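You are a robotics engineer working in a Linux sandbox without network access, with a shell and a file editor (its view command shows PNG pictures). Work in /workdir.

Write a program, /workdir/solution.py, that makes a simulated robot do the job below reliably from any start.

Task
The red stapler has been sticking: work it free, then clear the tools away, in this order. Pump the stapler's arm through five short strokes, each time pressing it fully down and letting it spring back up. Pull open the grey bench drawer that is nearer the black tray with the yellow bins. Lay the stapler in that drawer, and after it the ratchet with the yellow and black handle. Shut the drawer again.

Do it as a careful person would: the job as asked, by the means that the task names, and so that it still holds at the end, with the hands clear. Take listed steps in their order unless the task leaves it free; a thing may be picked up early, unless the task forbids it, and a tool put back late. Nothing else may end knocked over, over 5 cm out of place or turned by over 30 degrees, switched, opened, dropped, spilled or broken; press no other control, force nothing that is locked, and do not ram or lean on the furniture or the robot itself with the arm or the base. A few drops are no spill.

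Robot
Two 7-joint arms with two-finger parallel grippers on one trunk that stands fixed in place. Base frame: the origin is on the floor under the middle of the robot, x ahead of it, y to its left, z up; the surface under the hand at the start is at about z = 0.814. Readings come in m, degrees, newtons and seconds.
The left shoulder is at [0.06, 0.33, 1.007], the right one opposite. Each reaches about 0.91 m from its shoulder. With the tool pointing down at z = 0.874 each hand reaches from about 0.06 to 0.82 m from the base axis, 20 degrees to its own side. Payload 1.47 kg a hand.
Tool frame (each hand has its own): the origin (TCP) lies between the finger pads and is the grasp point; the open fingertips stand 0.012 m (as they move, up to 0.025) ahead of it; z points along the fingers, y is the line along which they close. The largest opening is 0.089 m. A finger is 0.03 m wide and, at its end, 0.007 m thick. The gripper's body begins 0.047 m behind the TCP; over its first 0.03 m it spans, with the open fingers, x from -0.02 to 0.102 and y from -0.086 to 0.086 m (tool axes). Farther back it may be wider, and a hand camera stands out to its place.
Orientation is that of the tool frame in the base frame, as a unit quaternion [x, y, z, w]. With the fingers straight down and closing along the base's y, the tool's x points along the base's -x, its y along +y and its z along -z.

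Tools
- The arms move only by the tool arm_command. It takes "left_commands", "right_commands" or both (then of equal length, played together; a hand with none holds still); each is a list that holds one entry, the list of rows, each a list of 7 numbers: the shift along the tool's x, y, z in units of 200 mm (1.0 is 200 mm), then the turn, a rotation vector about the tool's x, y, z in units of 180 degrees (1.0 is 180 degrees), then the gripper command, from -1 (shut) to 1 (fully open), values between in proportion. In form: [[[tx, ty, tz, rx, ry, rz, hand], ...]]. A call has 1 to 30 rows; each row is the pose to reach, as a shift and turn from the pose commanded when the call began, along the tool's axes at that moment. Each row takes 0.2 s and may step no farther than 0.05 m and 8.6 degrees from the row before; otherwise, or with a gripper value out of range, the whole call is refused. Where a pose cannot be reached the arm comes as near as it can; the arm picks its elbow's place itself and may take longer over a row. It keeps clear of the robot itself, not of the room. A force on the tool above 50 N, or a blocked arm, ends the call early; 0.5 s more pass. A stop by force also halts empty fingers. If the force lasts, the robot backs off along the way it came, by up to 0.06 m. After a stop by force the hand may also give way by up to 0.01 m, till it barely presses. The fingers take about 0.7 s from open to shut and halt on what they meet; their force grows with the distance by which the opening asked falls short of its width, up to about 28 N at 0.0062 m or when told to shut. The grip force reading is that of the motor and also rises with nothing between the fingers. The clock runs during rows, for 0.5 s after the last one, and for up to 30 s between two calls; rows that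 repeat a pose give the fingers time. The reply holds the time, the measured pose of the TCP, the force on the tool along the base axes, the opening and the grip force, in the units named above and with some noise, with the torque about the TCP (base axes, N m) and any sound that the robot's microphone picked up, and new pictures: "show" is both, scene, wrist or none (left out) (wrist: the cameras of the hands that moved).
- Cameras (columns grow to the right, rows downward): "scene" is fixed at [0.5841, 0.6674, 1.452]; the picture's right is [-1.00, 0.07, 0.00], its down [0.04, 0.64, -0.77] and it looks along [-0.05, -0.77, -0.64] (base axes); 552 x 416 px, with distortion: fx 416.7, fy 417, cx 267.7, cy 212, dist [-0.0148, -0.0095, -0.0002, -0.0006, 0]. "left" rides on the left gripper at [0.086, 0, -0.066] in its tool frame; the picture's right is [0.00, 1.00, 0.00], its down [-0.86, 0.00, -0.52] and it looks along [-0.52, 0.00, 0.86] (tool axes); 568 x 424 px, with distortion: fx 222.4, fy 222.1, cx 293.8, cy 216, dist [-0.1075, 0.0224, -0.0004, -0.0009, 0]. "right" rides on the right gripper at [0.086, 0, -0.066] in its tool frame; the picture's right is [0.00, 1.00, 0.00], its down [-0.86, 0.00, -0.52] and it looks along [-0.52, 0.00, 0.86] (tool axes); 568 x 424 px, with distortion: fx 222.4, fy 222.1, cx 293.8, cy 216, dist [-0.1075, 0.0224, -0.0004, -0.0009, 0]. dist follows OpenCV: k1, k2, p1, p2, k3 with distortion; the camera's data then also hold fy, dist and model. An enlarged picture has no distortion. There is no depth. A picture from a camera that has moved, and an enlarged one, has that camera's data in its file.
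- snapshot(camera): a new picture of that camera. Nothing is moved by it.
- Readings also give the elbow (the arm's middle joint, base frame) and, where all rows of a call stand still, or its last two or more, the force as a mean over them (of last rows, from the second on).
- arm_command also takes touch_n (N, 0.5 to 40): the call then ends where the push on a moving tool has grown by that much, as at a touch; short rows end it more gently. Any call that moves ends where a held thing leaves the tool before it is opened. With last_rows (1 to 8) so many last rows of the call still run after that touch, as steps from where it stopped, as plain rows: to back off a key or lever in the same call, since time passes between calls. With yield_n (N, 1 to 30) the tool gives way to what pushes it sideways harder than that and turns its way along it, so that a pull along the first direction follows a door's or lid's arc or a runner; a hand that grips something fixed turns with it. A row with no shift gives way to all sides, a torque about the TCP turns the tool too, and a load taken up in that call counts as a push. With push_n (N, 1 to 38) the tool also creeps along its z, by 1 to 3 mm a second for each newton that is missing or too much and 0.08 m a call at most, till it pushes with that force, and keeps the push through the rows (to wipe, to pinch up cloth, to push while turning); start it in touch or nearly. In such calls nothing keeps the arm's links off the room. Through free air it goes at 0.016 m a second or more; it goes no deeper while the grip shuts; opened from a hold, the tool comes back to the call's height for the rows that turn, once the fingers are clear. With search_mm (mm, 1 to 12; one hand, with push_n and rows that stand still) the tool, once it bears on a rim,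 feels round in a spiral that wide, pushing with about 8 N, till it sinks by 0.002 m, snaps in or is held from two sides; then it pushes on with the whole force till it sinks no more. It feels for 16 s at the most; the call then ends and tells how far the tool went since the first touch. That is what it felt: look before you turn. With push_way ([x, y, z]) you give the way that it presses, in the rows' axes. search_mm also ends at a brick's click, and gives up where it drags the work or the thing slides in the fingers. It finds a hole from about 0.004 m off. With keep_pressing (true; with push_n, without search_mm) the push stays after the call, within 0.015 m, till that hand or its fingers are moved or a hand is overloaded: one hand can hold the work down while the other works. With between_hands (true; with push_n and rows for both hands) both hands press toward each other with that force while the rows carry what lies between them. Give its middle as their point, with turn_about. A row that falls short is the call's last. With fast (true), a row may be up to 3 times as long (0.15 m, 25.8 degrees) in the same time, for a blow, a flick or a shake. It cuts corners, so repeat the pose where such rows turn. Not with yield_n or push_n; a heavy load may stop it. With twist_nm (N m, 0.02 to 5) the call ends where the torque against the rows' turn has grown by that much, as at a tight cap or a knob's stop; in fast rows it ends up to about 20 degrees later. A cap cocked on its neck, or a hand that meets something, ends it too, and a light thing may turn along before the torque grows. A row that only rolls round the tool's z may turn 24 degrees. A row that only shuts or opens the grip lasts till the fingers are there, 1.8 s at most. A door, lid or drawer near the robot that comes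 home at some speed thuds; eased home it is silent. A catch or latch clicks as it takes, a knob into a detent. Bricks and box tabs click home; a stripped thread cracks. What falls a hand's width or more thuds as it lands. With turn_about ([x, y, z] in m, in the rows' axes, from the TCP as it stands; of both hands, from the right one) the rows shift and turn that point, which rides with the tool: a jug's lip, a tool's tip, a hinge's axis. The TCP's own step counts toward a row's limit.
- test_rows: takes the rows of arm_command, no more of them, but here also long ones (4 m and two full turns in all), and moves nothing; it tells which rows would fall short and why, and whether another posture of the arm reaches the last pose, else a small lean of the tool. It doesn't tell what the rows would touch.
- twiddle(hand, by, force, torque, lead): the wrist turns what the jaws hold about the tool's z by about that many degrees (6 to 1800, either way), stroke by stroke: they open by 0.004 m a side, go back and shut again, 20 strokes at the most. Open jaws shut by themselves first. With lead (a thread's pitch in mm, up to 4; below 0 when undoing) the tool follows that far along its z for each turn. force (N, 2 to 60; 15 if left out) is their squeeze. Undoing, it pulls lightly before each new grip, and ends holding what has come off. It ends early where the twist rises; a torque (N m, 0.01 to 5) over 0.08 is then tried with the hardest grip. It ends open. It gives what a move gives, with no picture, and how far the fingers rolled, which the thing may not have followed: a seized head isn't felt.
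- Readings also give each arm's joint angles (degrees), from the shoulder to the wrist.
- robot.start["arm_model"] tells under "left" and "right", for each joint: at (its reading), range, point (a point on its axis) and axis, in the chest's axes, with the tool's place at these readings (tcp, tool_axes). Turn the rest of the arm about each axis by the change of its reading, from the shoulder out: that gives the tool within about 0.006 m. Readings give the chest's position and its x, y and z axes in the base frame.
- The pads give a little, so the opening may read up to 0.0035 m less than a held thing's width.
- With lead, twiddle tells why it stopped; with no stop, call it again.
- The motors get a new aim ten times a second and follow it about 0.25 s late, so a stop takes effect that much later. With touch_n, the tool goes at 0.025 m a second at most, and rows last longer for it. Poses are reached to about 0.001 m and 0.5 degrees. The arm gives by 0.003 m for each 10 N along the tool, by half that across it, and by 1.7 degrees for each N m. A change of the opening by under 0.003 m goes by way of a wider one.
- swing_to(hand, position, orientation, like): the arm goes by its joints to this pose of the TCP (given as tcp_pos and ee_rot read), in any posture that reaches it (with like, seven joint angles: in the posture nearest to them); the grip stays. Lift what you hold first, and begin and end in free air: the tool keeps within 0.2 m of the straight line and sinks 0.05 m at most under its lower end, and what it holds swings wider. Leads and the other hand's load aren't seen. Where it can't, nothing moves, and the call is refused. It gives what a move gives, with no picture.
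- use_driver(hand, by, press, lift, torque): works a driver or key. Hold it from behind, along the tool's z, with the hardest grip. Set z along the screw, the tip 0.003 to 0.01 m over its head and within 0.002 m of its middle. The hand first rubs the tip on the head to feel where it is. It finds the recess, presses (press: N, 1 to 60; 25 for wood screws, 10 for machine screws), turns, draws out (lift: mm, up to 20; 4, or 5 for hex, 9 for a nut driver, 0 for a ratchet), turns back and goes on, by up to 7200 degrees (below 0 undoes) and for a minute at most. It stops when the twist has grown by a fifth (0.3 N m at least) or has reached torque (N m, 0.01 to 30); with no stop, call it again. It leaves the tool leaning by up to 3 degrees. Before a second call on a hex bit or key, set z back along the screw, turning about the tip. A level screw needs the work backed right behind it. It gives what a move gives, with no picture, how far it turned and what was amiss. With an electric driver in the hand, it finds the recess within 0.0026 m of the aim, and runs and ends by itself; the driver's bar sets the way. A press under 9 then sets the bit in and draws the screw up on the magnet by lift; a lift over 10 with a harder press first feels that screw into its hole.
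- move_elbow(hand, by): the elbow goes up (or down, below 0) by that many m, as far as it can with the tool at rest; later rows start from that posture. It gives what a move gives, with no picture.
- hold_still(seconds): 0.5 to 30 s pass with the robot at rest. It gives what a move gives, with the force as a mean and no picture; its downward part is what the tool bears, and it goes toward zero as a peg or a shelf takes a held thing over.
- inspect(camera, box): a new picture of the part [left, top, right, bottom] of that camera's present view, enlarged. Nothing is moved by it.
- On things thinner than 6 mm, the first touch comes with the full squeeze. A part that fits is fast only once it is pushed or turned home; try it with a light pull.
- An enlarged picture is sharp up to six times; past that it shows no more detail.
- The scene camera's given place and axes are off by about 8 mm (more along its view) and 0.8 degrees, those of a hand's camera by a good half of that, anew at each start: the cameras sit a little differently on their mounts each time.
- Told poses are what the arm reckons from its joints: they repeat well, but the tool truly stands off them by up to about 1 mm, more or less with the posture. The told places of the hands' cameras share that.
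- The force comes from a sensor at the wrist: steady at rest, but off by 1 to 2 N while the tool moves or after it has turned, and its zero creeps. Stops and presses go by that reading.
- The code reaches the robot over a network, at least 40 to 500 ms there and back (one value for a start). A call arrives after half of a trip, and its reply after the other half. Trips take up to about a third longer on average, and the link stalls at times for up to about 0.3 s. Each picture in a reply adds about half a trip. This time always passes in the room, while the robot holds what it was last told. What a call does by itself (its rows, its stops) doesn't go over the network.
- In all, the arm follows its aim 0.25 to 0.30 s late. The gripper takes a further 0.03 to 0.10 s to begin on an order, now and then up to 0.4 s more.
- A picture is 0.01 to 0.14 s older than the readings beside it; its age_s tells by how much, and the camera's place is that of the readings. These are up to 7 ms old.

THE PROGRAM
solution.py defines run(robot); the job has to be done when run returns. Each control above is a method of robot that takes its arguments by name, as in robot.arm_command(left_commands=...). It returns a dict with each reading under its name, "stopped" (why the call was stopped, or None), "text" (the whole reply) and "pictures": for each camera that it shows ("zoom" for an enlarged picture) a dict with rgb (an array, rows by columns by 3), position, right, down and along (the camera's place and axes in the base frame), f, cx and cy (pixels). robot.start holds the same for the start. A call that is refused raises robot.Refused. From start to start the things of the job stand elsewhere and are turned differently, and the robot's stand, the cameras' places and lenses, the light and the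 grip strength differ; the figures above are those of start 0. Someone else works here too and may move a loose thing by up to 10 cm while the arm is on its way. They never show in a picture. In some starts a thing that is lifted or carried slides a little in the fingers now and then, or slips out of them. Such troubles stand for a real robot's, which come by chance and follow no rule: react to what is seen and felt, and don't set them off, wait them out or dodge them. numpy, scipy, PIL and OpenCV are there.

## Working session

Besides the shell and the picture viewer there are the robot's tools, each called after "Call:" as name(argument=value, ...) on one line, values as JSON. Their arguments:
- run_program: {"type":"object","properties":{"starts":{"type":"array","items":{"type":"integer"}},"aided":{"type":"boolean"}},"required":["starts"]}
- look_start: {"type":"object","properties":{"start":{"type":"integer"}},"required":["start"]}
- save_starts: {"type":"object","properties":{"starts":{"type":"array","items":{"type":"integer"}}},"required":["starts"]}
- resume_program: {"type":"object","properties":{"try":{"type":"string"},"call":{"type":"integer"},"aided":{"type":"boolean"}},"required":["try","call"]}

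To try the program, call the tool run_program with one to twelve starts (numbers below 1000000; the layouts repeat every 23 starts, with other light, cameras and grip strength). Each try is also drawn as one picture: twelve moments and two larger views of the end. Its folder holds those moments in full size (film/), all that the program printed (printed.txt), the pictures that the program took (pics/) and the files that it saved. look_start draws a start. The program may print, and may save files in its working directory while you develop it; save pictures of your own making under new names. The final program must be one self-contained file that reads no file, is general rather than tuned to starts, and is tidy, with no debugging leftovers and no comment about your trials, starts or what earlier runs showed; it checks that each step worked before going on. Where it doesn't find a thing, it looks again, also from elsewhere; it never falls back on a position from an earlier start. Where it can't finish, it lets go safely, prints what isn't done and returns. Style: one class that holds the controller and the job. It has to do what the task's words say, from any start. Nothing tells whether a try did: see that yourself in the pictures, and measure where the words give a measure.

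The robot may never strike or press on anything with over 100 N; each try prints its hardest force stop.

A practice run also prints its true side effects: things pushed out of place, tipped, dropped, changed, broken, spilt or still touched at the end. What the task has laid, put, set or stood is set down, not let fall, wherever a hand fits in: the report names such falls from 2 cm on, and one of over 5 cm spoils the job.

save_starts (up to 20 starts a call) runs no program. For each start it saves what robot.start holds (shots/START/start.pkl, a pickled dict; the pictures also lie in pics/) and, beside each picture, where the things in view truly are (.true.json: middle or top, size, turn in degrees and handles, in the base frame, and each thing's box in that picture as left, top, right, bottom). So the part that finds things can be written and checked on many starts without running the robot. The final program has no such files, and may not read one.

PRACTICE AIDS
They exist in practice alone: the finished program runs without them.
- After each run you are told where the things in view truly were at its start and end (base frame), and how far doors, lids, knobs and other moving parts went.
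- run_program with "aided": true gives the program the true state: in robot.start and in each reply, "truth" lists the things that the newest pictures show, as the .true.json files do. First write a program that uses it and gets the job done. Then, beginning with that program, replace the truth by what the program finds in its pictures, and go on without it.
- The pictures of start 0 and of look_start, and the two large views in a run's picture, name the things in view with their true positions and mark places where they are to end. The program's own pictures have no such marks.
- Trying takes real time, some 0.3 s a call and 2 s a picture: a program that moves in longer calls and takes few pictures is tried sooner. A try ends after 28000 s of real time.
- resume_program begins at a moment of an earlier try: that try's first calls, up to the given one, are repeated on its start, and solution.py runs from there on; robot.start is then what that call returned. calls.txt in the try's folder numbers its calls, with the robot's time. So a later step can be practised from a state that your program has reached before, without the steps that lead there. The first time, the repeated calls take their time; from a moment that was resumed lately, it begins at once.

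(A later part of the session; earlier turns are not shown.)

```bash
cd /workdir; cat > tab.py <<'E'
import pickle, json, glob, numpy as np
from PIL import Image
np.set_printoptions(precision=3, suppress=True, linewidth=200)
for s in range(28):
    st=pickle.load(open(f'shots/{s}/start.pkl','rb'))
    if s==0:
        for k,v in st.items():
            if k!='pictures': print(k,v)
        print({k:{a:(b if a!='rgb' else b.shape) for a,b in v.items()} for k,v in st['pictures'].items()})
    T=json.load(open(f'shots/{s}/pics/000_scene.true.json'))['things']
    print('---',s, 'L',st['left_tcp_pos'],'R',st['right_tcp_pos'],'cam',st['pictures']['scene']['position'],st['pictures']['scene']['along'], st['chest position'], st['pictures']['scene']['rgb'].shape, st['pictures']['left']['rgb'].shape,st['pictures']['left']['f'])
    for t in T:
        print('   ',{k:v for k,v in t.items() if k not in('box','moves')})
E
python3 tab.py
```

```text
stopped None
text t: 0.0
left_tcp_pos: [0.3788, 0.0985, 1.1288]
left_ee_rot: [0.0, 1.0, 0.0, 0.0]
left_force: [0.0, 0.0, 0.0]
left_wrist_torque: [0.0, 0.0, 0.0]
left_grip_width: 0.0888
left_gripper_force: 0.1
left_joint angles: [50.3, -15.5, -11.8, 106.0, -3.1, 89.2, -141.1]
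left_elbow: [0.0501, 0.359, 1.303]
right_tcp_pos: [0.3385, -0.618, 1.0827]
right_ee_rot: [0.0, 1.0, 0.0, 0.001]
right_force: [0.0, 0.0, 0.0]
right_wrist_torque: [0.0, 0.0, 0.0]
right_grip_width: 0.0888
right_gripper_force: 0.1
right_joint angles: [-33.8, -15.4, -10.4, 113.6, -2.7, 81.5, 136.5]
right_elbow: [0.0319, -0.322, 1.3029]
chest position: [0.0, -0.0001, 1.007]
chest axes: [[1.0, 0.0002, 0.0], [-0.0002, 1.0, 0.0], [0.0, 0.0, 1.0]]
t 0.0
left_tcp_pos [0.3788, 0.0985, 1.1288]
left_ee_rot [0.0, 1.0, 0.0, 0.0]
left_force [0.0, 0.0, 0.0]
left_wrist_torque [0.0, 0.0, 0.0]
left_grip_width 0.0888
left_gripper_force 0.1
left_joint angles [50.3, -15.5, -11.8, 106.0, -3.1, 89.2, -141.1]
left_elbow [0.0501, 0.359, 1.303]
right_tcp_pos [0.3385, -0.618, 1.0827]
right_ee_rot [0.0, 1.0, 0.0, 0.001]
right_force [0.0, 0.0, 0.0]
right_wrist_torque [0.0, 0.0, 0.0]
right_grip_width 0.0888
right_gripper_force 0.1
right_joint angles [-33.8, -15.4, -10.4, 113.6, -2.7, 81.5, 136.5]
right_elbow [0.0319, -0.322, 1.3029]
chest position [0.0, -0.0001, 1.007]
chest axes [[1.0, 0.0002, 0.0], [-0.0002, 1.0, 0.0], [0.0, 0.0, 1.0]]
arm_model {'left': {'at': [50.26, -15.47, -11.77, 105.97, -3.11, 89.21, -141.06], 'range': [[-175.0, 175.0], [-116.0, 118.0], [-175.0, 175.0], [-3.0, 181.0], [-175.0, 175.0], [-95.0, 178.0], [-175.0, 175.0]], 'point': [[0.06, 0.33, 0.0], [0.06, 0.33, 0.0], [0.01, 0.3901, 0.2824], [0.0499, 0.3589, 0.2961], [0.3198, 0.1462, 0.3687], [0.3198, 0.1462, 0.3687], [0.3788, 0.0984, 0.2716]], 'axis': [[0.0, 0.0, -1.0], [0.769, 0.6393, 0.0], [0.1705, -0.2052, -0.9638], [0.6271, 0.777, -0.0544], [-0.7776, 0.6286, 0.014], [0.6287, 0.7777, -0.0002], [0.0003, 0.0, 1.0]], 'slides': [False, False, False, False, False, False, False], 'tcp': [0.3788, 0.0984, 0.1218], 'tool_axes': [[-1.0,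 0.0002, 0.0003], [0.0002, 1.0, 0.0], [-0.0003, 0.0, -1.0]]}, 'right': {'at': [-33.81, -15.4, -10.42, 113.61, -2.71, 81.54, 136.54], 'range': [[-175.0, 175.0], [-116.0, 118.0], [-175.0, 175.0], [-3.0, 181.0], [-175.0, 175.0], [-95.0, 178.0], [-175.0, 175.0]], 'point': [[0.06, -0.33, 0.0], [0.06, -0.33, 0.0], [-0.0046, -0.2867, 0.2825], [0.0314, -0.3223, 0.2962], [0.283, -0.5659, 0.3224], [0.283, -0.5659, 0.3224], [0.3383, -0.6181, 0.2255]], 'axis': [[0.0, 0.0, 1.0], [0.5565, 0.8309, 0.0], [-0.2206, 0.1477, 0.9641], [0.6921, 0.7202, 0.048], [0.718, -0.6803, -0.1469], [0.6879, 0.7258, 0.0012], [0.001, 0.0007, -1.0]], 'slides': [False, False, False, False, False, False, False], 'tcp': [0.3384, -0.618, 0.0757], 'tool_axes': [[-1.0, 0.0001, -0.001], [0.0001, 1.0, 0.0007], [0.001, 0.0007, -1.0]]}}
{'scene': {'position': array([0.584, 0.667, 1.452]), 'right': array([-0.998,  0.066,  0.   ]), 'down': array([ 0.042,  0.637, -0.77 ]), 'along': array([-0.051, -0.768, -0.638]), 'f': 416.7, 'cx': 267.7, 'cy': 212.0, 'fy': 417.0, 'dist': array([-0.015, -0.009, -0.   , -0.001,  0.   ]), 'model': 'radial', 'age_s': 0.048, 'rgb': (416, 552, 3)}, 'right': {'position': array([ 0.252, -0.618,  1.149]), 'right': array([-0.001,  1.   ,  0.   ]), 'down': array([0.856, 0.001, 0.518]), 'along': array([ 0.518,  0.   , -0.856]), 'f': 222.4, 'cx': 293.8, 'cy': 216.0, 'fy': 222.1, 'dist': array([-0.107,  0.022, -0.   , -0.001,  0.   ]), 'model': 'radial', 'age_s': 0.038, 'rgb': (424, 568, 3)}, 'left': {'position': array([0.293, 0.099, 1.195]), 'right': array([-0.001,  1.   , -0.001]), 'down': array([0.856, 0.001, 0.517]), 'along': array([ 0.517, -0.   , -0.856]), 'f': 222.4, 'cx': 293.8, 'cy': 216.0, 'fy': 222.1, 'dist': array([-0.107,  0.022, -0.   , -0.001,  0.   ]), 'model': 'radial', 'age_s': 0.04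, 'rgb': (424, 568, 3)}}
--- 0 L [0.3788, 0.0985, 1.1288] R [0.3385, -0.618, 1.0827] cam [0.584 0.667 1.452] [-0.051 -0.768 -0.638] [0.0, -0.0001, 1.007] (416, 552, 3) (424, 568, 3) 222.4
    {'name': 'stapler arm', 'centre': [0.636, -0.138, 0.867], 'handles': [[0.626, -0.178, 0.882]], 'axis': [0.97, -0.26, 0.0], 'pivot': [0.651, -0.082, 0.85], 'now': -0.0, 'shut_open': [0.0, 9.0]}
    {'name': 'right bench drawer', 'centre': [0.875, -0.053, 0.679], 'handles': [[0.733, 0.089, 0.7]], 'axis': [-0.71, 0.71, 0.0], 'now': 0.0, 'shut_open': [0.0, 0.36]}
    {'name': 'stapler', 'centre': [0.636, -0.139, 0.842], 'size': [0.15, 0.038, 0.032], 'yaw': 75.0, 'tilt': 0, 'foot_top_z': [0.826, 0.858]}
    {'name': 'ratchet', 'centre': [0.738, -0.373, 0.842], 'size': [0.199, 0.034, 0.032], 'yaw': 112.0, 'tilt': 0, 'foot_top_z': [0.826, 0.858], 'handles': [[0.758, -0.422, 0.838]]}
    {'name': 'parts bin', 'centre': [0.378, -0.638, 0.877], 'size': [0.142, 0.269, 0.127], 'yaw': -134.0, 'tilt': 0, 'foot_top_z': [0.814, 0.941]}
    {'name': 'parts bin', 'centre': [0.497, -0.521, 0.877], 'size': [0.142, 0.269, 0.127], 'yaw': -135.0, 'tilt': 0, 'foot_top_z': [0.814, 0.941]}
--- 1 L [0.3779, 0.1022, 1.1184] R [0.3266, -0.6292, 1.0639] cam [0.648 0.601 1.573] [-0.088 -0.692 -0.716] [-0.0001, -0.0001, 1.007] (416, 552, 3) (424, 568, 3) 222.4
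    {'name': 'stapler arm', 'centre': [0.722, -0.348, 0.867], 'handles': [[0.763, -0.354, 0.882]], 'axis': [0.14, 0.99, 0.0], 'pivot': [0.665, -0.34, 0.85], 'now': -0.0, 'shut_open': [0.0, 9.0]}
    {'name': 'right bench drawer', 'centre': [0.945, -0.053, 0.679], 'handles': [[0.804, 0.089, 0.7]], 'axis': [-0.71, 0.71, 0.0], 'now': 0.0, 'shut_open': [0.0, 0.36]}
    {'name': 'stapler', 'centre': [0.723, -0.348, 0.842], 'size': [0.15, 0.038, 0.032], 'yaw': 172.0, 'tilt': 0, 'foot_top_z': [0.826, 0.858]}
    {'name': 'ratchet', 'centre': [0.627, -0.21, 0.842], 'size': [0.199, 0.034, 0.032], 'yaw': 38.0, 'tilt': 0, 'foot_top_z': [0.826, 0.858], 'handles': [[0.585, -0.242, 0.838]]}
    {'name': 'parts bin', 'centre': [0.449, -0.638, 0.877], 'size': [0.142, 0.269, 0.127], 'yaw': -134.0, 'tilt': 0, 'foot_top_z': [0.814, 0.941]}
    {'name': 'parts bin', 'centre': [0.568, -0.521, 0.877], 'size': [0.142, 0.269, 0.127], 'yaw': -135.0, 'tilt': 0, 'foot_top_z': [0.814, 0.941]}
--- 2 L [0.3622, 0.1466, 1.1381] R [0.3646, -0.1428, 1.0909] cam [0.72  0.839 1.884] [-0.111 -0.621 -0.776] [0.0001, 0.0001, 1.0072] (416, 552, 3) (424, 568, 3) 222.4
    {'name': 'stapler arm', 'centre': [0.764, -0.137, 0.867], 'handles': [[0.724, -0.126, 0.882]], 'axis': [-0.26, -0.97, 0.0], 'pivot': [0.82, -0.152, 0.85], 'now': -0.0, 'shut_open': [0.0, 9.0]}
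    {'name': 'right bench drawer', 'centre': [0.981, -0.018, 0.679], 'handles': [[0.839, 0.124, 0.7]], 'axis': [-0.71, 0.71, 0.0], 'now': 0.0, 'shut_open': [0.0, 0.36]}
    {'name': 'stapler', 'centre': [0.763, -0.136, 0.842], 'size': [0.15, 0.038, 0.032], 'yaw': -15.0, 'tilt': 0, 'foot_top_z': [0.826, 0.858]}
    {'name': 'ratchet', 'centre': [0.627, -0.28, 0.842], 'size': [0.199, 0.034, 0.032], 'yaw': 147.0, 'tilt': 0, 'foot_top_z': [0.826, 0.859], 'handles': [[0.672, -0.309, 0.838]]}
--- 3 L [0.3795, 0.0944, 1.0695] R [0.3086, -0.6444, 1.1252] cam [1.47  0.548 1.688] [-0.685 -0.465 -0.561] [-0.0001, -0.0, 1.0069] (416, 552, 3) (424, 568, 3) 222.4
    {'name': 'stapler arm', 'centre': [0.628, -0.317, 0.867], 'handles': [[0.617, -0.356, 0.882]], 'axis': [0.96, -0.28, 0.0], 'pivot': [0.645, -0.262, 0.85], 'now': -0.0, 'shut_open': [0.0, 9.0]}
    {'name': 'right bench drawer', 'centre': [0.875, -0.053, 0.679], 'handles': [[0.733, 0.089, 0.7]], 'axis': [-0.71, 0.71, 0.0], 'now': 0.0, 'shut_open': [0.0, 0.36]}
    {'name': 'stapler', 'centre': [0.628, -0.318, 0.842], 'size': [0.15, 0.038, 0.032], 'yaw': 74.0, 'tilt': 0, 'foot_top_z': [0.826, 0.858]}
    {'name': 'ratchet', 'centre': [0.798, -0.505, 0.842], 'size': [0.199, 0.034, 0.032], 'yaw': 86.0, 'tilt': 0, 'foot_top_z': [0.826, 0.858], 'handles': [[0.794, -0.557, 0.838]]}
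    {'name': 'parts bin', 'centre': [0.378, -0.638, 0.877], 'size': [0.142, 0.269, 0.127], 'yaw': -134.0, 'tilt': 0, 'foot_top_z': [0.814, 0.941]}
    {'name': 'parts bin', 'centre': [0.497, -0.521, 0.877], 'size': [0.142, 0.269, 0.127], 'yaw': -135.0, 'tilt': 0, 'foot_top_z': [0.814, 0.941]}
--- 4 L [0.3731, 0.1161, 1.067] R [0.4084, -0.2174, 1.0676] cam [1.166 0.48  1.709] [-0.495 -0.47  -0.731] [0.0001, 0.0001, 1.0071] (416, 552, 3) (424, 568, 3) 222.4
    {'name': 'stapler arm', 'centre': [0.919, -0.38, 0.867], 'handles': [[0.877, -0.376, 0.882]], 'axis': [-0.08, -1.0, 0.0], 'pivot': [0.976, -0.384, 0.85], 'now': -0.0, 'shut_open': [0.0, 9.0]}
    {'name': 'right bench drawer', 'centre': [0.91, -0.018, 0.679], 'handles': [[0.768, 0.124, 0.7]], 'axis': [-0.71, 0.71, 0.0], 'now': 0.0, 'shut_open': [0.0, 0.36]}
    {'name': 'stapler', 'centre': [0.917, -0.38, 0.842], 'size': [0.15, 0.038, 0.032], 'yaw': -5.0, 'tilt': 0, 'foot_top_z': [0.826, 0.858]}
    {'name': 'ratchet', 'centre': [0.65, -0.242, 0.842], 'size': [0.199, 0.034, 0.032], 'yaw': 70.0, 'tilt': 0, 'foot_top_z': [0.826, 0.858], 'handles': [[0.632, -0.292, 0.838]]}
    {'name': 'parts bin', 'centre': [0.533, -0.486, 0.877], 'size': [0.142, 0.269, 0.127], 'yaw': -135.0, 'tilt': 0, 'foot_top_z': [0.814, 0.941]}
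    {'name': 'parts bin', 'centre': [0.414, -0.603, 0.877], 'size': [0.142, 0.269, 0.127], 'yaw': -134.0, 'tilt': 0, 'foot_top_z': [0.814, 0.941]}
--- 5 L [0.3797, 0.0937, 1.1307] R [0.2945, -0.6552, 1.1506] cam [1.123 0.432 2.025] [-0.421 -0.471 -0.775] [-0.0, -0.0, 1.0071] (416, 552, 3) (424, 568, 3) 222.4
    {'name': 'stapler arm', 'centre': [0.631, -0.367, 0.867], 'handles': [[0.653, -0.332, 0.882]], 'axis': [-0.85, 0.52, 0.0], 'pivot': [0.601, -0.416, 0.85], 'now': -0.0, 'shut_open': [0.0, 9.0]}
    {'name': 'right bench drawer', 'centre': [0.91, -0.088, 0.679], 'handles': [[0.768, 0.053, 0.7]], 'axis': [-0.71, 0.71, 0.0], 'now': 0.0, 'shut_open': [0.0, 0.36]}
    {'name': 'stapler', 'centre': [0.632, -0.366, 0.842], 'size': [0.15, 0.038, 0.032], 'yaw': -122.0, 'tilt': 0, 'foot_top_z': [0.826, 0.858]}
    {'name': 'ratchet', 'centre': [0.757, -0.467, 0.842], 'size': [0.199, 0.034, 0.032], 'yaw': 146.0, 'tilt': 0, 'foot_top_z': [0.826, 0.858], 'handles': [[0.8, -0.496, 0.838]]}
    {'name': 'parts bin', 'centre': [0.414, -0.674, 0.877], 'size': [0.142, 0.269, 0.127], 'yaw': -134.0, 'tilt': 0, 'foot_top_z': [0.814, 0.941]}
    {'name': 'parts bin', 'centre': [0.533, -0.556, 0.877], 'size': [0.142, 0.269, 0.127], 'yaw': -135.0, 'tilt': 0, 'foot_top_z': [0.814, 0.941]}
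--- 6 L [0.374, 0.1139, 1.0686] R [0.3442, -0.6123, 1.069] cam [0.74  0.902 1.752] [-0.168 -0.717 -0.676] [0.0, -0.0, 1.007] (416, 552, 3) (424, 568, 3) 222.4
    {'name': 'stapler arm', 'centre': [0.655, -0.266, 0.867], 'handles': [[0.696, -0.262, 0.882]], 'axis': [-0.1, 0.99, 0.0], 'pivot': [0.598, -0.272, 0.85], 'now': -0.0, 'shut_open': [0.0, 9.0]}
    {'name': 'right bench drawer', 'centre': [0.839, -0.018, 0.679], 'handles': [[0.698, 0.124, 0.7]], 'axis': [-0.71, 0.71, 0.0], 'now': 0.0, 'shut_open': [0.0, 0.36]}
    {'name': 'stapler', 'centre': [0.656, -0.266, 0.842], 'size': [0.15, 0.038, 0.032], 'yaw': -174.0, 'tilt': 0, 'foot_top_z': [0.826, 0.858]}
    {'name': 'ratchet', 'centre': [0.554, -0.21, 0.842], 'size': [0.199, 0.034, 0.032], 'yaw': 50.0, 'tilt': 0, 'foot_top_z': [0.826, 0.858], 'handles': [[0.52, -0.251, 0.838]]}
    {'name': 'parts bin', 'centre': [0.343, -0.603, 0.877], 'size': [0.142, 0.269, 0.127], 'yaw': -134.0, 'tilt': 0, 'foot_top_z': [0.814, 0.941]}
    {'name': 'parts bin', 'centre': [0.462, -0.486, 0.877], 'size': [0.142, 0.269, 0.127], 'yaw': -135.0, 'tilt': 0, 'foot_top_z': [0.814, 0.941]}
    {'name': 'tare key', 'centre': [0.723, -0.016, 0.869], 'handles': [[0.722, -0.015, 0.871]], 'axis': [0.26, -0.26, -0.93], 'now': -0.0, 'shut_open': [0.0, 0.002]}
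    {'name': 'scale power key', 'centre': [0.751, 0.013, 0.869], 'handles': [[0.751, 0.013, 0.871]], 'axis': [0.26, -0.26, -0.93], 'now': -0.0, 'shut_open': [0.0, 0.002]}
--- 7 L [0.3174, 0.0447, 1.1729] R [0.2962, -0.6536, 1.1249] cam [0.217 0.779 1.747] [ 0.261 -0.702 -0.662] [-0.0, 0.0001, 1.0069] (416, 552, 3) (424, 568, 3) 222.4
    {'name': 'stapler arm', 'centre': [0.749, -0.349, 0.867], 'handles': [[0.781, -0.376, 0.882]], 'axis': [0.66, 0.75, 0.0], 'pivot': [0.706, -0.311, 0.85], 'now': -0.0, 'shut_open': [0.0, 9.0]}
    {'name': 'right bench drawer', 'centre': [0.839, -0.088, 0.679], 'handles': [[0.698, 0.053, 0.7]], 'axis': [-0.71, 0.71, 0.0], 'now': 0.0, 'shut_open': [0.0, 0.36]}
    {'name': 'stapler', 'centre': [0.75, -0.35, 0.842], 'size': [0.15, 0.038, 0.032], 'yaw': 139.0, 'tilt': 0, 'foot_top_z': [0.826, 0.858]}
    {'name': 'ratchet', 'centre': [0.656, -0.401, 0.842], 'size': [0.199, 0.034, 0.032], 'yaw': 137.0, 'tilt': 0, 'foot_top_z': [0.826, 0.858], 'handles': [[0.695, -0.437, 0.838]]}
    {'name': 'parts bin', 'centre': [0.343, -0.674, 0.877], 'size': [0.142, 0.269, 0.127], 'yaw': -134.0, 'tilt': 0, 'foot_top_z': [0.814, 0.941]}
    {'name': 'parts bin', 'centre': [0.462, -0.556, 0.877], 'size': [0.142, 0.269, 0.127], 'yaw': -135.0, 'tilt': 0, 'foot_top_z': [0.814, 0.941]}
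--- 8 L [0.3527, 0.1704, 1.1719] R [0.4577, -0.6597, 1.0829] cam [0.279 0.651 1.543] [ 0.362 -0.635 -0.682] [-0.0002, -0.0, 1.0071] (416, 552, 3) (424, 568, 3) 222.4
    {'name': 'stapler arm', 'centre': [0.735, -0.183, 0.867], 'handles': [[0.695, -0.174, 0.882]], 'axis': [-0.21, -0.98, 0.0], 'pivot': [0.792, -0.195, 0.85], 'now': -0.0, 'shut_open': [0.0, 9.0]}
    {'name': 'right bench drawer', 'centre': [0.91, 0.053, 0.679], 'handles': [[0.768, 0.195, 0.7]], 'axis': [-0.71, 0.71, 0.0], 'now': 0.0, 'shut_open': [0.0, 0.36]}
    {'name': 'stapler', 'centre': [0.734, -0.182, 0.842], 'size': [0.15, 0.038, 0.032], 'yaw': -12.0, 'tilt': 0, 'foot_top_z': [0.826, 0.858]}
    {'name': 'ratchet', 'centre': [0.611, -0.222, 0.842], 'size': [0.199, 0.034, 0.032], 'yaw': 150.0, 'tilt': 0, 'foot_top_z': [0.826, 0.858], 'handles': [[0.657, -0.248, 0.838]]}
    {'name': 'parts bin', 'centre': [0.414, -0.532, 0.877], 'size': [0.142, 0.269, 0.127], 'yaw': -134.0, 'tilt': 0, 'foot_top_z': [0.814, 0.941]}
    {'name': 'parts bin', 'centre': [0.533, -0.415, 0.877], 'size': [0.142, 0.269, 0.127], 'yaw': -135.0, 'tilt': 0, 'foot_top_z': [0.814, 0.941]}
    {'name': 'rugged tablet', 'centre': [0.577, -0.998, 1.021], 'size': [0.157, 0.068, 0.318], 'yaw': -135.0, 'tilt': 2, 'foot_top_z': [0.86, 1.181]}
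    {'name': 'clamp lever', 'centre': [0.511, -1.017, 0.93], 'handles': [[0.504, -1.018, 0.966]], 'axis': [-0.71, -0.71, 0.0], 'pivot': [0.521, -1.009, 0.916], 'now': 0.0, 'shut_open': [0.0, 75.0]}
    {'name': 'tablet holder', 'centre': [0.584, -1.006, 0.912], 'handles': [[0.658, -0.961, 1.015]], 'axis': [0.0, 0.0, 1.0], 'now': -0.0, 'shut_open': [0.0, 0.06]}
--- 9 L [0.3482, 0.1797, 1.1182] R [0.3504, -0.6056, 1.0854] cam [0.881 0.538 1.708] [-0.39  -0.529 -0.754] [0.0, -0.0002, 1.0069] (416, 552, 3) (424, 568, 3) 222.4
    {'name': 'stapler arm', 'centre': [0.605, -0.173, 0.867], 'handles': [[0.587, -0.136, 0.882]], 'axis': [-0.9, -0.44, 0.0], 'pivot': [0.631, -0.225, 0.85], 'now': -0.0, 'shut_open': [0.0, 9.0]}
< truncated lines 111-153 >
...arts bin', 'centre': [0.568, -0.45, 0.877], 'size': [0.142, 0.269, 0.127], 'yaw': -135.0, 'tilt': 0, 'foot_top_z': [0.814, 0.941]}
--- 15 L [0.3848, 0.0716, 1.086] R [0.391, -0.248, 1.0903] cam [0.806 0.686 1.387] [-0.305 -0.783 -0.542] [-0.0001, -0.0001, 1.007] (416, 552, 3) (424, 568, 3) 222.4
    {'name': 'stapler arm', 'centre': [0.556, -0.288, 0.867], 'handles': [[0.531, -0.321, 0.882]], 'axis': [0.79, -0.61, 0.0], 'pivot': [0.591, -0.242, 0.85], 'now': -0.0, 'shut_open': [0.0, 9.0]}
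    {'name': 'right bench drawer', 'centre': [0.875, -0.053, 0.679], 'handles': [[0.733, 0.089, 0.7]], 'axis': [-0.71, 0.71, 0.0], 'now': 0.0, 'shut_open': [0.0, 0.36]}
    {'name': 'stapler', 'centre': [0.555, -0.289, 0.842], 'size': [0.15, 0.038, 0.032], 'yaw': 52.0, 'tilt': 0, 'foot_top_z': [0.826, 0.858]}
    {'name': 'ratchet', 'centre': [0.698, -0.388, 0.842], 'size': [0.199, 0.034, 0.032], 'yaw': 70.0, 'tilt': 0, 'foot_top_z': [0.826, 0.858], 'handles': [[0.68, -0.438, 0.838]]}
    {'name': 'parts bin', 'centre': [0.497, -0.521, 0.877], 'size': [0.142, 0.269, 0.127], 'yaw': -135.0, 'tilt': 0, 'foot_top_z': [0.814, 0.941]}
    {'name': 'parts bin', 'centre': [0.378, -0.638, 0.877], 'size': [0.142, 0.269, 0.127], 'yaw': -134.0, 'tilt': 0, 'foot_top_z': [0.814, 0.941]}
    {'name': 'tare key', 'centre': [0.758, -0.051, 0.869], 'handles': [[0.758, -0.051, 0.871]], 'axis': [0.26, -0.26, -0.93], 'now': -0.0, 'shut_open': [0.0, 0.002]}
--- 16 L [0.4149, 0.2052, 1.0889] R [0.3446, -0.6119, 1.0845] cam [0.695 0.632 1.567] [-0.157 -0.664 -0.731] [-0.0001, -0.0001, 1.0069] (416, 552, 3) (424, 568, 3) 222.4
    {'name': 'stapler arm', 'centre': [0.579, -0.184, 0.867], 'handles': [[0.616, -0.166, 0.882]], 'axis': [-0.45, 0.89, 0.0], 'pivot': [0.527, -0.21, 0.85], 'now': -0.0, 'shut_open': [0.0, 9.0]}
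    {'name': 'right bench drawer', 'centre': [0.91, -0.018, 0.679], 'handles': [[0.768, 0.124, 0.7]], 'axis': [-0.71, 0.71, 0.0], 'now': 0.0, 'shut_open': [0.0, 0.36]}
    {'name': 'stapler', 'centre': [0.58, -0.184, 0.842], 'size': [0.15, 0.038, 0.032], 'yaw': -153.0, 'tilt': 0, 'foot_top_z': [0.826, 0.858]}
    {'name': 'ratchet', 'centre': [0.69, -0.374, 0.842], 'size': [0.199, 0.034, 0.032], 'yaw': 70.0, 'tilt': 0, 'foot_top_z': [0.826, 0.858], 'handles': [[0.672, -0.424, 0.838]]}
    {'name': 'parts bin', 'centre': [0.414, -0.603, 0.877], 'size': [0.142, 0.269, 0.127], 'yaw': -134.0, 'tilt': 0, 'foot_top_z': [0.814, 0.941]}
    {'name': 'parts bin', 'centre': [0.533, -0.486, 0.877], 'size': [0.142, 0.269, 0.127], 'yaw': -135.0, 'tilt': 0, 'foot_top_z': [0.814, 0.941]}
--- 17 L [0.3462, 0.1829, 1.1235] R [0.3641, -0.145, 1.1695] cam [0.643 0.639 1.559] [-0.155 -0.66  -0.735] [0.0, 0.0001, 1.007] (416, 552, 3) (424, 568, 3) 222.4
    {'name': 'stapler arm', 'centre': [0.557, -0.132, 0.867], 'handles': [[0.538, -0.169, 0.882]], 'axis': [0.88, -0.47, 0.0], 'pivot': [0.584, -0.081, 0.85], 'now': -0.0, 'shut_open': [0.0, 9.0]}
    {'name': 'right bench drawer', 'centre': [0.875, 0.018, 0.679], 'handles': [[0.733, 0.16, 0.7]], 'axis': [-0.71, 0.71, 0.0], 'now': 0.0, 'shut_open': [0.0, 0.36]}
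    {'name': 'stapler', 'centre': [0.557, -0.134, 0.842], 'size': [0.15, 0.038, 0.032], 'yaw': 62.0, 'tilt': 0, 'foot_top_z': [0.826, 0.858]}
    {'name': 'ratchet', 'centre': [0.681, -0.3, 0.842], 'size': [0.199, 0.034, 0.032], 'yaw': 57.0, 'tilt': 0, 'foot_top_z': [0.826, 0.858], 'handles': [[0.652, -0.345, 0.838]]}
    {'name': 'parts bin', 'centre': [0.497, -0.45, 0.877], 'size': [0.142, 0.269, 0.127], 'yaw': -135.0, 'tilt': 0, 'foot_top_z': [0.814, 0.941]}
--- 18 L [0.3996, 0.2336, 1.084] R [0.3611, -0.1508, 1.0951] cam [0.371 0.592 1.528] [ 0.242 -0.627 -0.74 ] [-0.0001, -0.0, 1.0069] (416, 552, 3) (424, 568, 3) 222.4
    {'name': 'stapler arm', 'centre': [0.721, -0.077, 0.867], 'handles': [[0.695, -0.045, 0.882]], 'axis': [-0.78, -0.62, 0.0], 'pivot': [0.756, -0.123, 0.85], 'now': -0.0, 'shut_open': [0.0, 9.0]}
    {'name': 'right bench drawer', 'centre': [0.875, 0.018, 0.679], 'handles': [[0.733, 0.16, 0.7]], 'axis': [-0.71, 0.71, 0.0], 'now': 0.0, 'shut_open': [0.0, 0.36]}
    {'name': 'stapler', 'centre': [0.72, -0.076, 0.842], 'size': [0.15, 0.038, 0.032], 'yaw': -52.0, 'tilt': 0, 'foot_top_z': [0.826, 0.858]}
    {'name': 'ratchet', 'centre': [0.692, -0.37, 0.842], 'size': [0.199, 0.034, 0.032], 'yaw': 53.0, 'tilt': 0, 'foot_top_z': [0.826, 0.858], 'handles': [[0.661, -0.412, 0.838]]}
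    {'name': 'parts bin', 'centre': [0.497, -0.45, 0.877], 'size': [0.142, 0.269, 0.127], 'yaw': -135.0, 'tilt': 0, 'foot_top_z': [0.814, 0.941]}
--- 19 L [0.3536, 0.1677, 1.0933] R [0.3529, -0.1704, 1.101] cam [0.597 0.889 1.793] [-0.079 -0.684 -0.725] [0.0, 0.0, 1.007] (416, 552, 3) (424, 568, 3) 222.4
    {'name': 'stapler arm', 'centre': [0.633, -0.144, 0.867], 'handles': [[0.641, -0.103, 0.882]], 'axis': [-0.98, 0.21, 0.0], 'pivot': [0.621, -0.2, 0.85], 'now': -0.0, 'shut_open': [0.0, 9.0]}
    {'name': 'right bench drawer', 'centre': [0.839, -0.018, 0.679], 'handles': [[0.698, 0.124, 0.7]], 'axis': [-0.71, 0.71, 0.0], 'now': 0.0, 'shut_open': [0.0, 0.36]}
    {'name': 'stapler', 'centre': [0.633, -0.142, 0.842], 'size': [0.15, 0.038, 0.032], 'yaw': -102.0, 'tilt': 0, 'foot_top_z': [0.826, 0.858]}
    {'name': 'ratchet', 'centre': [0.562, -0.299, 0.842], 'size': [0.199, 0.034, 0.032], 'yaw': -68.0, 'tilt': 0, 'foot_top_z': [0.826, 0.858], 'handles': [[0.543, -0.25, 0.838]]}
    {'name': 'parts bin', 'centre': [0.462, -0.486, 0.877], 'size': [0.142, 0.269, 0.127], 'yaw': -135.0, 'tilt': 0, 'foot_top_z': [0.814, 0.941]}
--- 20 L [0.3793, 0.0977, 1.1195] R [0.3562, -0.1627, 1.1071] cam [-0.104 -1.431  1.306] [ 0.435  0.872 -0.224] [-0.0001, -0.0, 1.007] (416, 552, 3) (424, 568, 3) 222.4
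    {'name': 'stapler arm', 'centre': [0.882, -0.09, 0.867], 'handles': [[0.922, -0.096, 0.882]], 'axis': [0.16, 0.99, 0.0], 'pivot': [0.825, -0.081, 0.85], 'now': -0.0, 'shut_open': [0.0, 9.0]}
    {'name': 'right bench drawer', 'centre': [0.706, 0.081, 0.679], 'handles': [[0.506, 0.081, 0.7]], 'axis': [-1.0, 0.0, 0.0], 'now': 0.0, 'shut_open': [0.0, 0.36]}
    {'name': 'stapler', 'centre': [0.883, -0.09, 0.842], 'size': [0.15, 0.038, 0.032], 'yaw': 171.0, 'tilt': 0, 'foot_top_z': [0.826, 0.858]}
    {'name': 'ratchet', 'centre': [0.805, -0.188, 0.842], 'size': [0.199, 0.034, 0.032], 'yaw': -10.0, 'tilt': 0, 'foot_top_z': [0.826, 0.858], 'handles': [[0.753, -0.179, 0.838]]}
    {'name': 'scale power key', 'centre': [0.622, 0.04, 0.869], 'handles': [[0.622, 0.04, 0.871]], 'axis': [0.37, 0.0, -0.93], 'now': -0.0, 'shut_open': [0.0, 0.002]}
    {'name': 'tare key', 'centre': [0.622, 0.0, 0.869], 'handles': [[0.622, 0.0, 0.871]], 'axis': [0.37, 0.0, -0.93], 'now': -0.0, 'shut_open': [0.0, 0.002]}
    {'name': 'parts scale', 'centre': [0.725, 0.115, 0.863], 'size': [0.3, 0.27, 0.074], 'yaw': -90.0, 'tilt': 0, 'foot_top_z': [0.826, 0.9]}
--- 21 L [0.3714, 0.1234, 1.1159] R [0.3537, -0.6022, 1.1674] cam [0.337 1.006 1.626] [ 0.323 -0.755 -0.57 ] [-0.0001, 0.0001, 1.007] (416, 552, 3) (424, 568, 3) 222.4
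    {'name': 'stapler arm', 'centre': [0.805, -0.231, 0.867], 'handles': [[0.831, -0.263, 0.882]], 'axis': [0.79, 0.62, 0.0], 'pivot': [0.77, -0.185, 0.85], 'now': -0.0, 'shut_open': [0.0, 9.0]}
    {'name': 'right bench drawer', 'centre': [0.945, 0.018, 0.679], 'handles': [[0.804, 0.16, 0.7]], 'axis': [-0.71, 0.71, 0.0], 'now': 0.0, 'shut_open': [0.0, 0.36]}
    {'name': 'stapler', 'centre': [0.806, -0.232, 0.842], 'size': [0.15, 0.038, 0.032], 'yaw': 128.0, 'tilt': 0, 'foot_top_z': [0.826, 0.858]}
    {'name': 'ratchet', 'centre': [0.557, -0.187, 0.842], 'size': [0.199, 0.034, 0.032], 'yaw': -134.0, 'tilt': 0, 'foot_top_z': [0.826, 0.858], 'handles': [[0.593, -0.149, 0.838]]}
    {'name': 'parts bin', 'centre': [0.449, -0.568, 0.877], 'size': [0.142, 0.269, 0.127], 'yaw': -134.0, 'tilt': 0, 'foot_top_z': [0.814, 0.941]}
    {'name': 'parts bin', 'centre': [0.568, -0.45, 0.877], 'size': [0.142, 0.269, 0.127], 'yaw': -135.0, 'tilt': 0, 'foot_top_z': [0.814, 0.941]}
--- 22 L [0.3186, -0.0345, 1.1674] R [0.3562, -0.398, 1.0958] cam [0.875 0.707 1.492] [-0.439 -0.748 -0.498] [-0.0001, -0.0001, 1.0071] (416, 552, 3) (424, 568, 3) 222.4
    {'name': 'stapler arm', 'centre': [0.593, -0.507, 0.867], 'handles': [[0.601, -0.548, 0.882]], 'axis': [0.98, 0.19, 0.0], 'pivot': [0.582, -0.45, 0.85], 'now': -0.0, 'shut_open': [0.0, 9.0]}
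    {'name': 'right bench drawer', 'centre': [0.698, -0.23, 0.679], 'handles': [[0.556, -0.088, 0.7]], 'axis': [-0.71, 0.71, 0.0], 'now': 0.0, 'shut_open': [0.0, 0.36]}
    {'name': 'stapler', 'centre': [0.593, -0.508, 0.842], 'size': [0.15, 0.038, 0.032], 'yaw': 101.0, 'tilt': 0, 'foot_top_z': [0.826, 0.858]}
    {'name': 'ratchet', 'centre': [0.695, -0.733, 0.842], 'size': [0.199, 0.034, 0.032], 'yaw': 8.0, 'tilt': 0, 'foot_top_z': [0.826, 0.858], 'handles': [[0.643, -0.74, 0.838]]}
    {'name': 'tare key', 'centre': [0.582, -0.228, 0.869], 'handles': [[0.581, -0.227, 0.871]], 'axis': [0.26, -0.26, -0.93], 'now': -0.0, 'shut_open': [0.0, 0.002]}
    {'name': 'parts bin', 'centre': [0.321, -0.698, 0.877], 'size': [0.142, 0.269, 0.127], 'yaw': -135.0, 'tilt': 0, 'foot_top_z': [0.814, 0.941]}
    {'name': 'scale power key', 'centre': [0.61, -0.2, 0.869], 'handles': [[0.609, -0.199, 0.871]], 'axis': [0.26, -0.26, -0.93], 'now': -0.0, 'shut_open': [0.0, 0.002]}
--- 23 L [0.3555, 0.1646, 1.1254] R [0.3638, -0.1457, 1.1332] cam [0.568 1.363 1.85 ] [ 0.041 -0.82  -0.571] [-0.0001, -0.0, 1.0073] (416, 552, 3) (424, 568, 3) 222.4
    {'name': 'stapler arm', 'centre': [0.636, -0.138, 0.867], 'handles': [[0.626, -0.178, 0.882]], 'axis': [0.97, -0.26, 0.0], 'pivot': [0.651, -0.082, 0.85], 'now': -0.0, 'shut_open': [0.0, 9.0]}
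    {'name': 'right bench drawer', 'centre': [0.875, -0.053, 0.679], 'handles': [[0.733, 0.089, 0.7]], 'axis': [-0.71, 0.71, 0.0], 'now': 0.0, 'shut_open': [0.0, 0.36]}
    {'name': 'stapler', 'centre': [0.636, -0.139, 0.842], 'size': [0.15, 0.038, 0.032], 'yaw': 75.0, 'tilt': 0, 'foot_top_z': [0.826, 0.858]}
    {'name': 'ratchet', 'centre': [0.738, -0.373, 0.842], 'size': [0.199, 0.034, 0.032], 'yaw': 112.0, 'tilt': 0, 'foot_top_z': [0.826, 0.858], 'handles': [[0.758, -0.422, 0.838]]}
--- 24 L [0.3727, 0.1209, 1.0947] R [0.3265, -0.6287, 1.1054] cam [1.113 0.427 1.608] [-0.526 -0.523 -0.671] [-0.0001, 0.0001, 1.0069] (416, 552, 3) (424, 568, 3) 222.4
    {'name': 'stapler arm', 'centre': [0.722, -0.348, 0.867], 'handles': [[0.763, -0.354, 0.882]], 'axis': [0.14, 0.99, 0.0], 'pivot': [0.665, -0.34, 0.85], 'now': -0.0, 'shut_open': [0.0, 9.0]}
    {'name': 'right bench drawer', 'centre': [0.945, -0.053, 0.679], 'handles': [[0.804, 0.089, 0.7]], 'axis': [-0.71, 0.71, 0.0], 'now': 0.0, 'shut_open': [0.0, 0.36]}
    {'name': 'stapler', 'centre': [0.723, -0.348, 0.842], 'size': [0.15, 0.038, 0.032], 'yaw': 172.0, 'tilt': 0, 'foot_top_z': [0.826, 0.858]}
    {'name': 'ratchet', 'centre': [0.627, -0.21, 0.842], 'size': [0.199, 0.034, 0.032], 'yaw': 38.0, 'tilt': 0, 'foot_top_z': [0.826, 0.858], 'handles': [[0.585, -0.242, 0.838]]}
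    {'name': 'parts bin', 'centre': [0.449, -0.638, 0.877], 'size': [0.142, 0.269, 0.127], 'yaw': -134.0, 'tilt': 0, 'foot_top_z': [0.814, 0.941]}
    {'name': 'parts bin', 'centre': [0.568, -0.521, 0.877], 'size': [0.142, 0.269, 0.127], 'yaw': -135.0, 'tilt': 0, 'foot_top_z': [0.814, 0.941]}
--- 25 L [0.3636, 0.1445, 1.1339] R [0.3588, -0.5971, 1.1247] cam [1.028 0.972 1.649] [-0.357 -0.748 -0.559] [0.0001, 0.0001, 1.0071] (416, 552, 3) (424, 568, 3) 222.4
    {'name': 'stapler arm', 'centre': [0.764, -0.137, 0.867], 'handles': [[0.724, -0.126, 0.882]], 'axis': [-0.26, -0.97, 0.0], 'pivot': [0.82, -0.152, 0.85], 'now': -0.0, 'shut_open': [0.0, 9.0]}
    {'name': 'right bench drawer', 'centre': [0.981, -0.018, 0.679], 'handles': [[0.839, 0.124, 0.7]], 'axis': [-0.71, 0.71, 0.0], 'now': 0.0, 'shut_open': [0.0, 0.36]}
    {'name': 'stapler', 'centre': [0.763, -0.136, 0.842], 'size': [0.15, 0.038, 0.032], 'yaw': -15.0, 'tilt': 0, 'foot_top_z': [0.826, 0.858]}
    {'name': 'ratchet', 'centre': [0.627, -0.28, 0.842], 'size': [0.199, 0.034, 0.032], 'yaw': 147.0, 'tilt': 0, 'foot_top_z': [0.826, 0.859], 'handles': [[0.672, -0.309, 0.838]]}
    {'name': 'parts bin', 'centre': [0.484, -0.603, 0.877], 'size': [0.142, 0.269, 0.127], 'yaw': -134.0, 'tilt': 0, 'foot_top_z': [0.814, 0.941]}
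    {'name': 'parts bin', 'centre': [0.603, -0.486, 0.877], 'size': [0.142, 0.269, 0.127], 'yaw': -135.0, 'tilt': 0, 'foot_top_z': [0.814, 0.941]}
--- 26 L [0.3735, 0.1175, 1.1515] R [0.3084, -0.6448, 1.1522] cam [1.107 0.519 1.514] [-0.588 -0.568 -0.576] [0.0002, 0.0001, 1.0072] (416, 552, 3) (424, 568, 3) 222.4
    {'name': 'stapler arm', 'centre': [0.628, -0.317, 0.867], 'handles': [[0.617, -0.356, 0.882]], 'axis': [0.96, -0.28, 0.0], 'pivot': [0.645, -0.262, 0.85], 'now': -0.0, 'shut_open': [0.0, 9.0]}
    {'name': 'right bench drawer', 'centre': [0.875, -0.053, 0.679], 'handles': [[0.733, 0.089, 0.7]], 'axis': [-0.71, 0.71, 0.0], 'now': 0.0, 'shut_open': [0.0, 0.36]}
    {'name': 'stapler', 'centre': [0.628, -0.318, 0.842], 'size': [0.15, 0.038, 0.032], 'yaw': 74.0, 'tilt': 0, 'foot_top_z': [0.826, 0.858]}
    {'name': 'ratchet', 'centre': [0.798, -0.505, 0.842], 'size': [0.199, 0.034, 0.032], 'yaw': 86.0, 'tilt': 0, 'foot_top_z': [0.826, 0.858], 'handles': [[0.794, -0.557, 0.838]]}
    {'name': 'parts bin', 'centre': [0.378, -0.638, 0.877], 'size': [0.142, 0.269, 0.127], 'yaw': -134.0, 'tilt': 0, 'foot_top_z': [0.814, 0.941]}
    {'name': 'parts bin', 'centre': [0.497, -0.521, 0.877], 'size': [0.142, 0.269, 0.127], 'yaw': -135.0, 'tilt': 0, 'foot_top_z': [0.814, 0.941]}
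--- 27 L [0.3758, 0.1098, 1.0954] R [0.3316, -0.6247, 1.1684] cam [0.562 0.899 1.929] [ 0.008 -0.668 -0.744] [0.0, -0.0, 1.0069] (416, 552, 3) (424, 568, 3) 222.4
    {'name': 'stapler arm', 'centre': [0.919, -0.38, 0.867], 'handles': [[0.877, -0.376, 0.882]], 'axis': [-0.08, -1.0, 0.0], 'pivot': [0.976, -0.384, 0.85], 'now': -0.0, 'shut_open': [0.0, 9.0]}
    {'name': 'right bench drawer', 'centre': [0.91, -0.018, 0.679], 'handles': [[0.768, 0.124, 0.7]], 'axis': [-0.71, 0.71, 0.0], 'now': 0.0, 'shut_open': [0.0, 0.36]}
    {'name': 'stapler', 'centre': [0.917, -0.38, 0.842], 'size': [0.15, 0.038, 0.032], 'yaw': -5.0, 'tilt': 0, 'foot_top_z': [0.826, 0.858]}
    {'name': 'ratchet', 'centre': [0.65, -0.242, 0.842], 'size': [0.199, 0.034, 0.032], 'yaw': 70.0, 'tilt': 0, 'foot_top_z': [0.826, 0.858], 'handles': [[0.632, -0.292, 0.838]]}
    {'name': 'parts bin', 'centre': [0.414, -0.603, 0.877], 'size': [0.142, 0.269, 0.127], 'yaw': -134.0, 'tilt': 0, 'foot_top_z': [0.814, 0.941]}
    {'name': 'parts bin', 'centre': [0.533, -0.486, 0.877], 'size': [0.142, 0.269, 0.127], 'yaw': -135.0, 'tilt': 0, 'foot_top_z': [0.814, 0.941]}
```

```bash
cd /workdir; cat > tab.py <<'E'
import pickle, json, glob, numpy as np
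from PIL import Image, ImageDraw
np.set_printoptions(precision=3, suppress=True, linewidth=200)
for s in range(23):
    st=pickle.load(open(f'shots/{s}/start.pkl','rb'))
    T={t['name']:t for t in json.load(open(f'shots/{s}/pics/000_scene.true.json'))['things']}
    d=T['right bench drawer']; h=np.array(d['handles'][0][:2]); n=np.array(d['axis'][:2]); n/=np.linalg.norm(n); u=np.array([n[1],-n[0]])
    def B(p): p=np.array(p[:2])-h; return np.array([p@u,p@n])
    sp=T['stapler']; r=T['ratchet']
    sh=np.array([0.06,-0.33])
    print(s,'H',h,round(np.degrees(np.arctan2(n[1],n[0]))),'S',sp['centre'][:2],sp['yaw'],B(sp['centre']),'d%.2f'%np.linalg.norm(sp['centre'][:2]-sh),'R',r['centre'][:2],r['yaw'],B(r['centre']),'d%.2f'%np.linalg.norm(r['centre'][:2]-sh))
for cam in ['scene','left','right']:
  for k in range(0,28,12):
    M=Image.new('RGB',(568*4,424*3))
    for i,s in enumerate(range(k,min(28,k+12))):
        im=Image.fromarray(pickle.load(open(f'shots/{s}/start.pkl','rb'))['pictures'][cam]['rgb'])
        ImageDraw.Draw(im).text((5,5),str(s),fill=(0,255,0))
        M.paste(im,(568*(i%4),424*(i//4)))
    M.save(f'pics/m_{cam}_{k}.png')
E
python3 tab.py
```

```text
0 H [0.733 0.089] 135 S [0.636, -0.139] 75.0 [-0.23  -0.093] d0.61 R [0.738, -0.373] 112.0 [-0.323 -0.33 ] d0.68
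1 H [0.804 0.089] 135 S [0.723, -0.348] 172.0 [-0.366 -0.252] d0.66 R [0.627, -0.21] 38.0 [-0.337 -0.086] d0.58
2 H [0.839 0.124] 135 S [0.763, -0.136] -15.0 [-0.238 -0.13 ] d0.73 R [0.627, -0.28] 147.0 [-0.436 -0.136] d0.57
3 H [0.733 0.089] 135 S [0.628, -0.318] 74.0 [-0.362 -0.214] d0.57 R [0.798, -0.505] 86.0 [-0.374 -0.466] d0.76
4 H [0.768 0.124] 135 S [0.917, -0.38] -5.0 [-0.251 -0.462] d0.86 R [0.65, -0.242] 70.0 [-0.342 -0.175] d0.60
5 H [0.768 0.053] 135 S [0.632, -0.366] -122.0 [-0.392 -0.2  ] d0.57 R [0.757, -0.467] 146.0 [-0.375 -0.36 ] d0.71
6 H [0.698 0.124] 135 S [0.656, -0.266] -174.0 [-0.305 -0.246] d0.60 R [0.554, -0.21] 50.0 [-0.338 -0.134] d0.51
7 H [0.698 0.053] 135 S [0.75, -0.35] 139.0 [-0.248 -0.322] d0.69 R [0.656, -0.401] 137.0 [-0.351 -0.291] d0.60
8 H [0.768 0.195] 135 S [0.734, -0.182] -12.0 [-0.291 -0.243] d0.69 R [0.611, -0.222] 150.0 [-0.406 -0.184] d0.56
9 H [0.733 0.16 ] 135 S [0.605, -0.172] -64.0 [-0.325 -0.144] d0.57 R [0.723, -0.414] -56.0 [-0.413 -0.399] d0.67
10 H [0.506 0.181] 180 S [0.835, -0.108] 40.0 [-0.289 -0.329] d0.81 R [0.695, -0.261] -34.0 [-0.442 -0.189] d0.64
11 H [0.804 0.16 ] 135 S [0.822, -0.158] 154.0 [-0.212 -0.238] d0.78 R [0.71, -0.293] 162.0 [-0.387 -0.254] d0.65
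12 H [0.804 0.159] 135 S [0.848, -0.165] 151.0 [-0.198 -0.26 ] d0.81 R [0.633, -0.202] 29.0 [-0.376 -0.134] d0.59
13 H [ 0.486 -0.088] 135 S [0.736, -0.428] -158.0 [-0.064 -0.417] d0.68 R [0.721, -0.71] 86.0 [-0.274 -0.606] d0.76
14 H [0.804 0.16 ] 135 S [0.784, -0.194] 145.0 [-0.264 -0.236] d0.74 R [0.709, -0.387] 146.0 [-0.454 -0.32 ] d0.65
15 H [0.733 0.089] 135 S [0.555, -0.289] 52.0 [-0.393 -0.141] d0.50 R [0.698, -0.388] 70.0 [-0.362 -0.313] d0.64
16 H [0.768 0.124] 135 S [0.58, -0.184] -153.0 [-0.351 -0.085] d0.54 R [0.69, -0.374] 70.0 [-0.407 -0.297] d0.63
17 H [0.733 0.16 ] 135 S [0.557, -0.134] 62.0 [-0.332 -0.083] d0.53 R [0.681, -0.3] 57.0 [-0.362 -0.288] d0.62
18 H [0.733 0.16 ] 135 S [0.72, -0.076] -52.0 [-0.176 -0.158] d0.71 R [0.692, -0.37] 53.0 [-0.404 -0.346] d0.63
19 H [0.698 0.124] 135 S [0.633, -0.142] -102.0 [-0.234 -0.142] d0.60 R [0.562, -0.299] -68.0 [-0.395 -0.203] d0.50
20 H [0.506 0.081] 180 S [0.883, -0.09] 171.0 [-0.171 -0.377] d0.86 R [0.805, -0.188] -10.0 [-0.269 -0.299] d0.76
21 H [0.804 0.16 ] 135 S [0.806, -0.232] 128.0 [-0.276 -0.279] d0.75 R [0.557, -0.187] -134.0 [-0.42  -0.071] d0.52
22 H [ 0.556 -0.088] 135 S [0.593, -0.508] 101.0 [-0.271 -0.323] d0.56 R [0.695, -0.733] 8.0 [-0.358 -0.554] d0.75
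```

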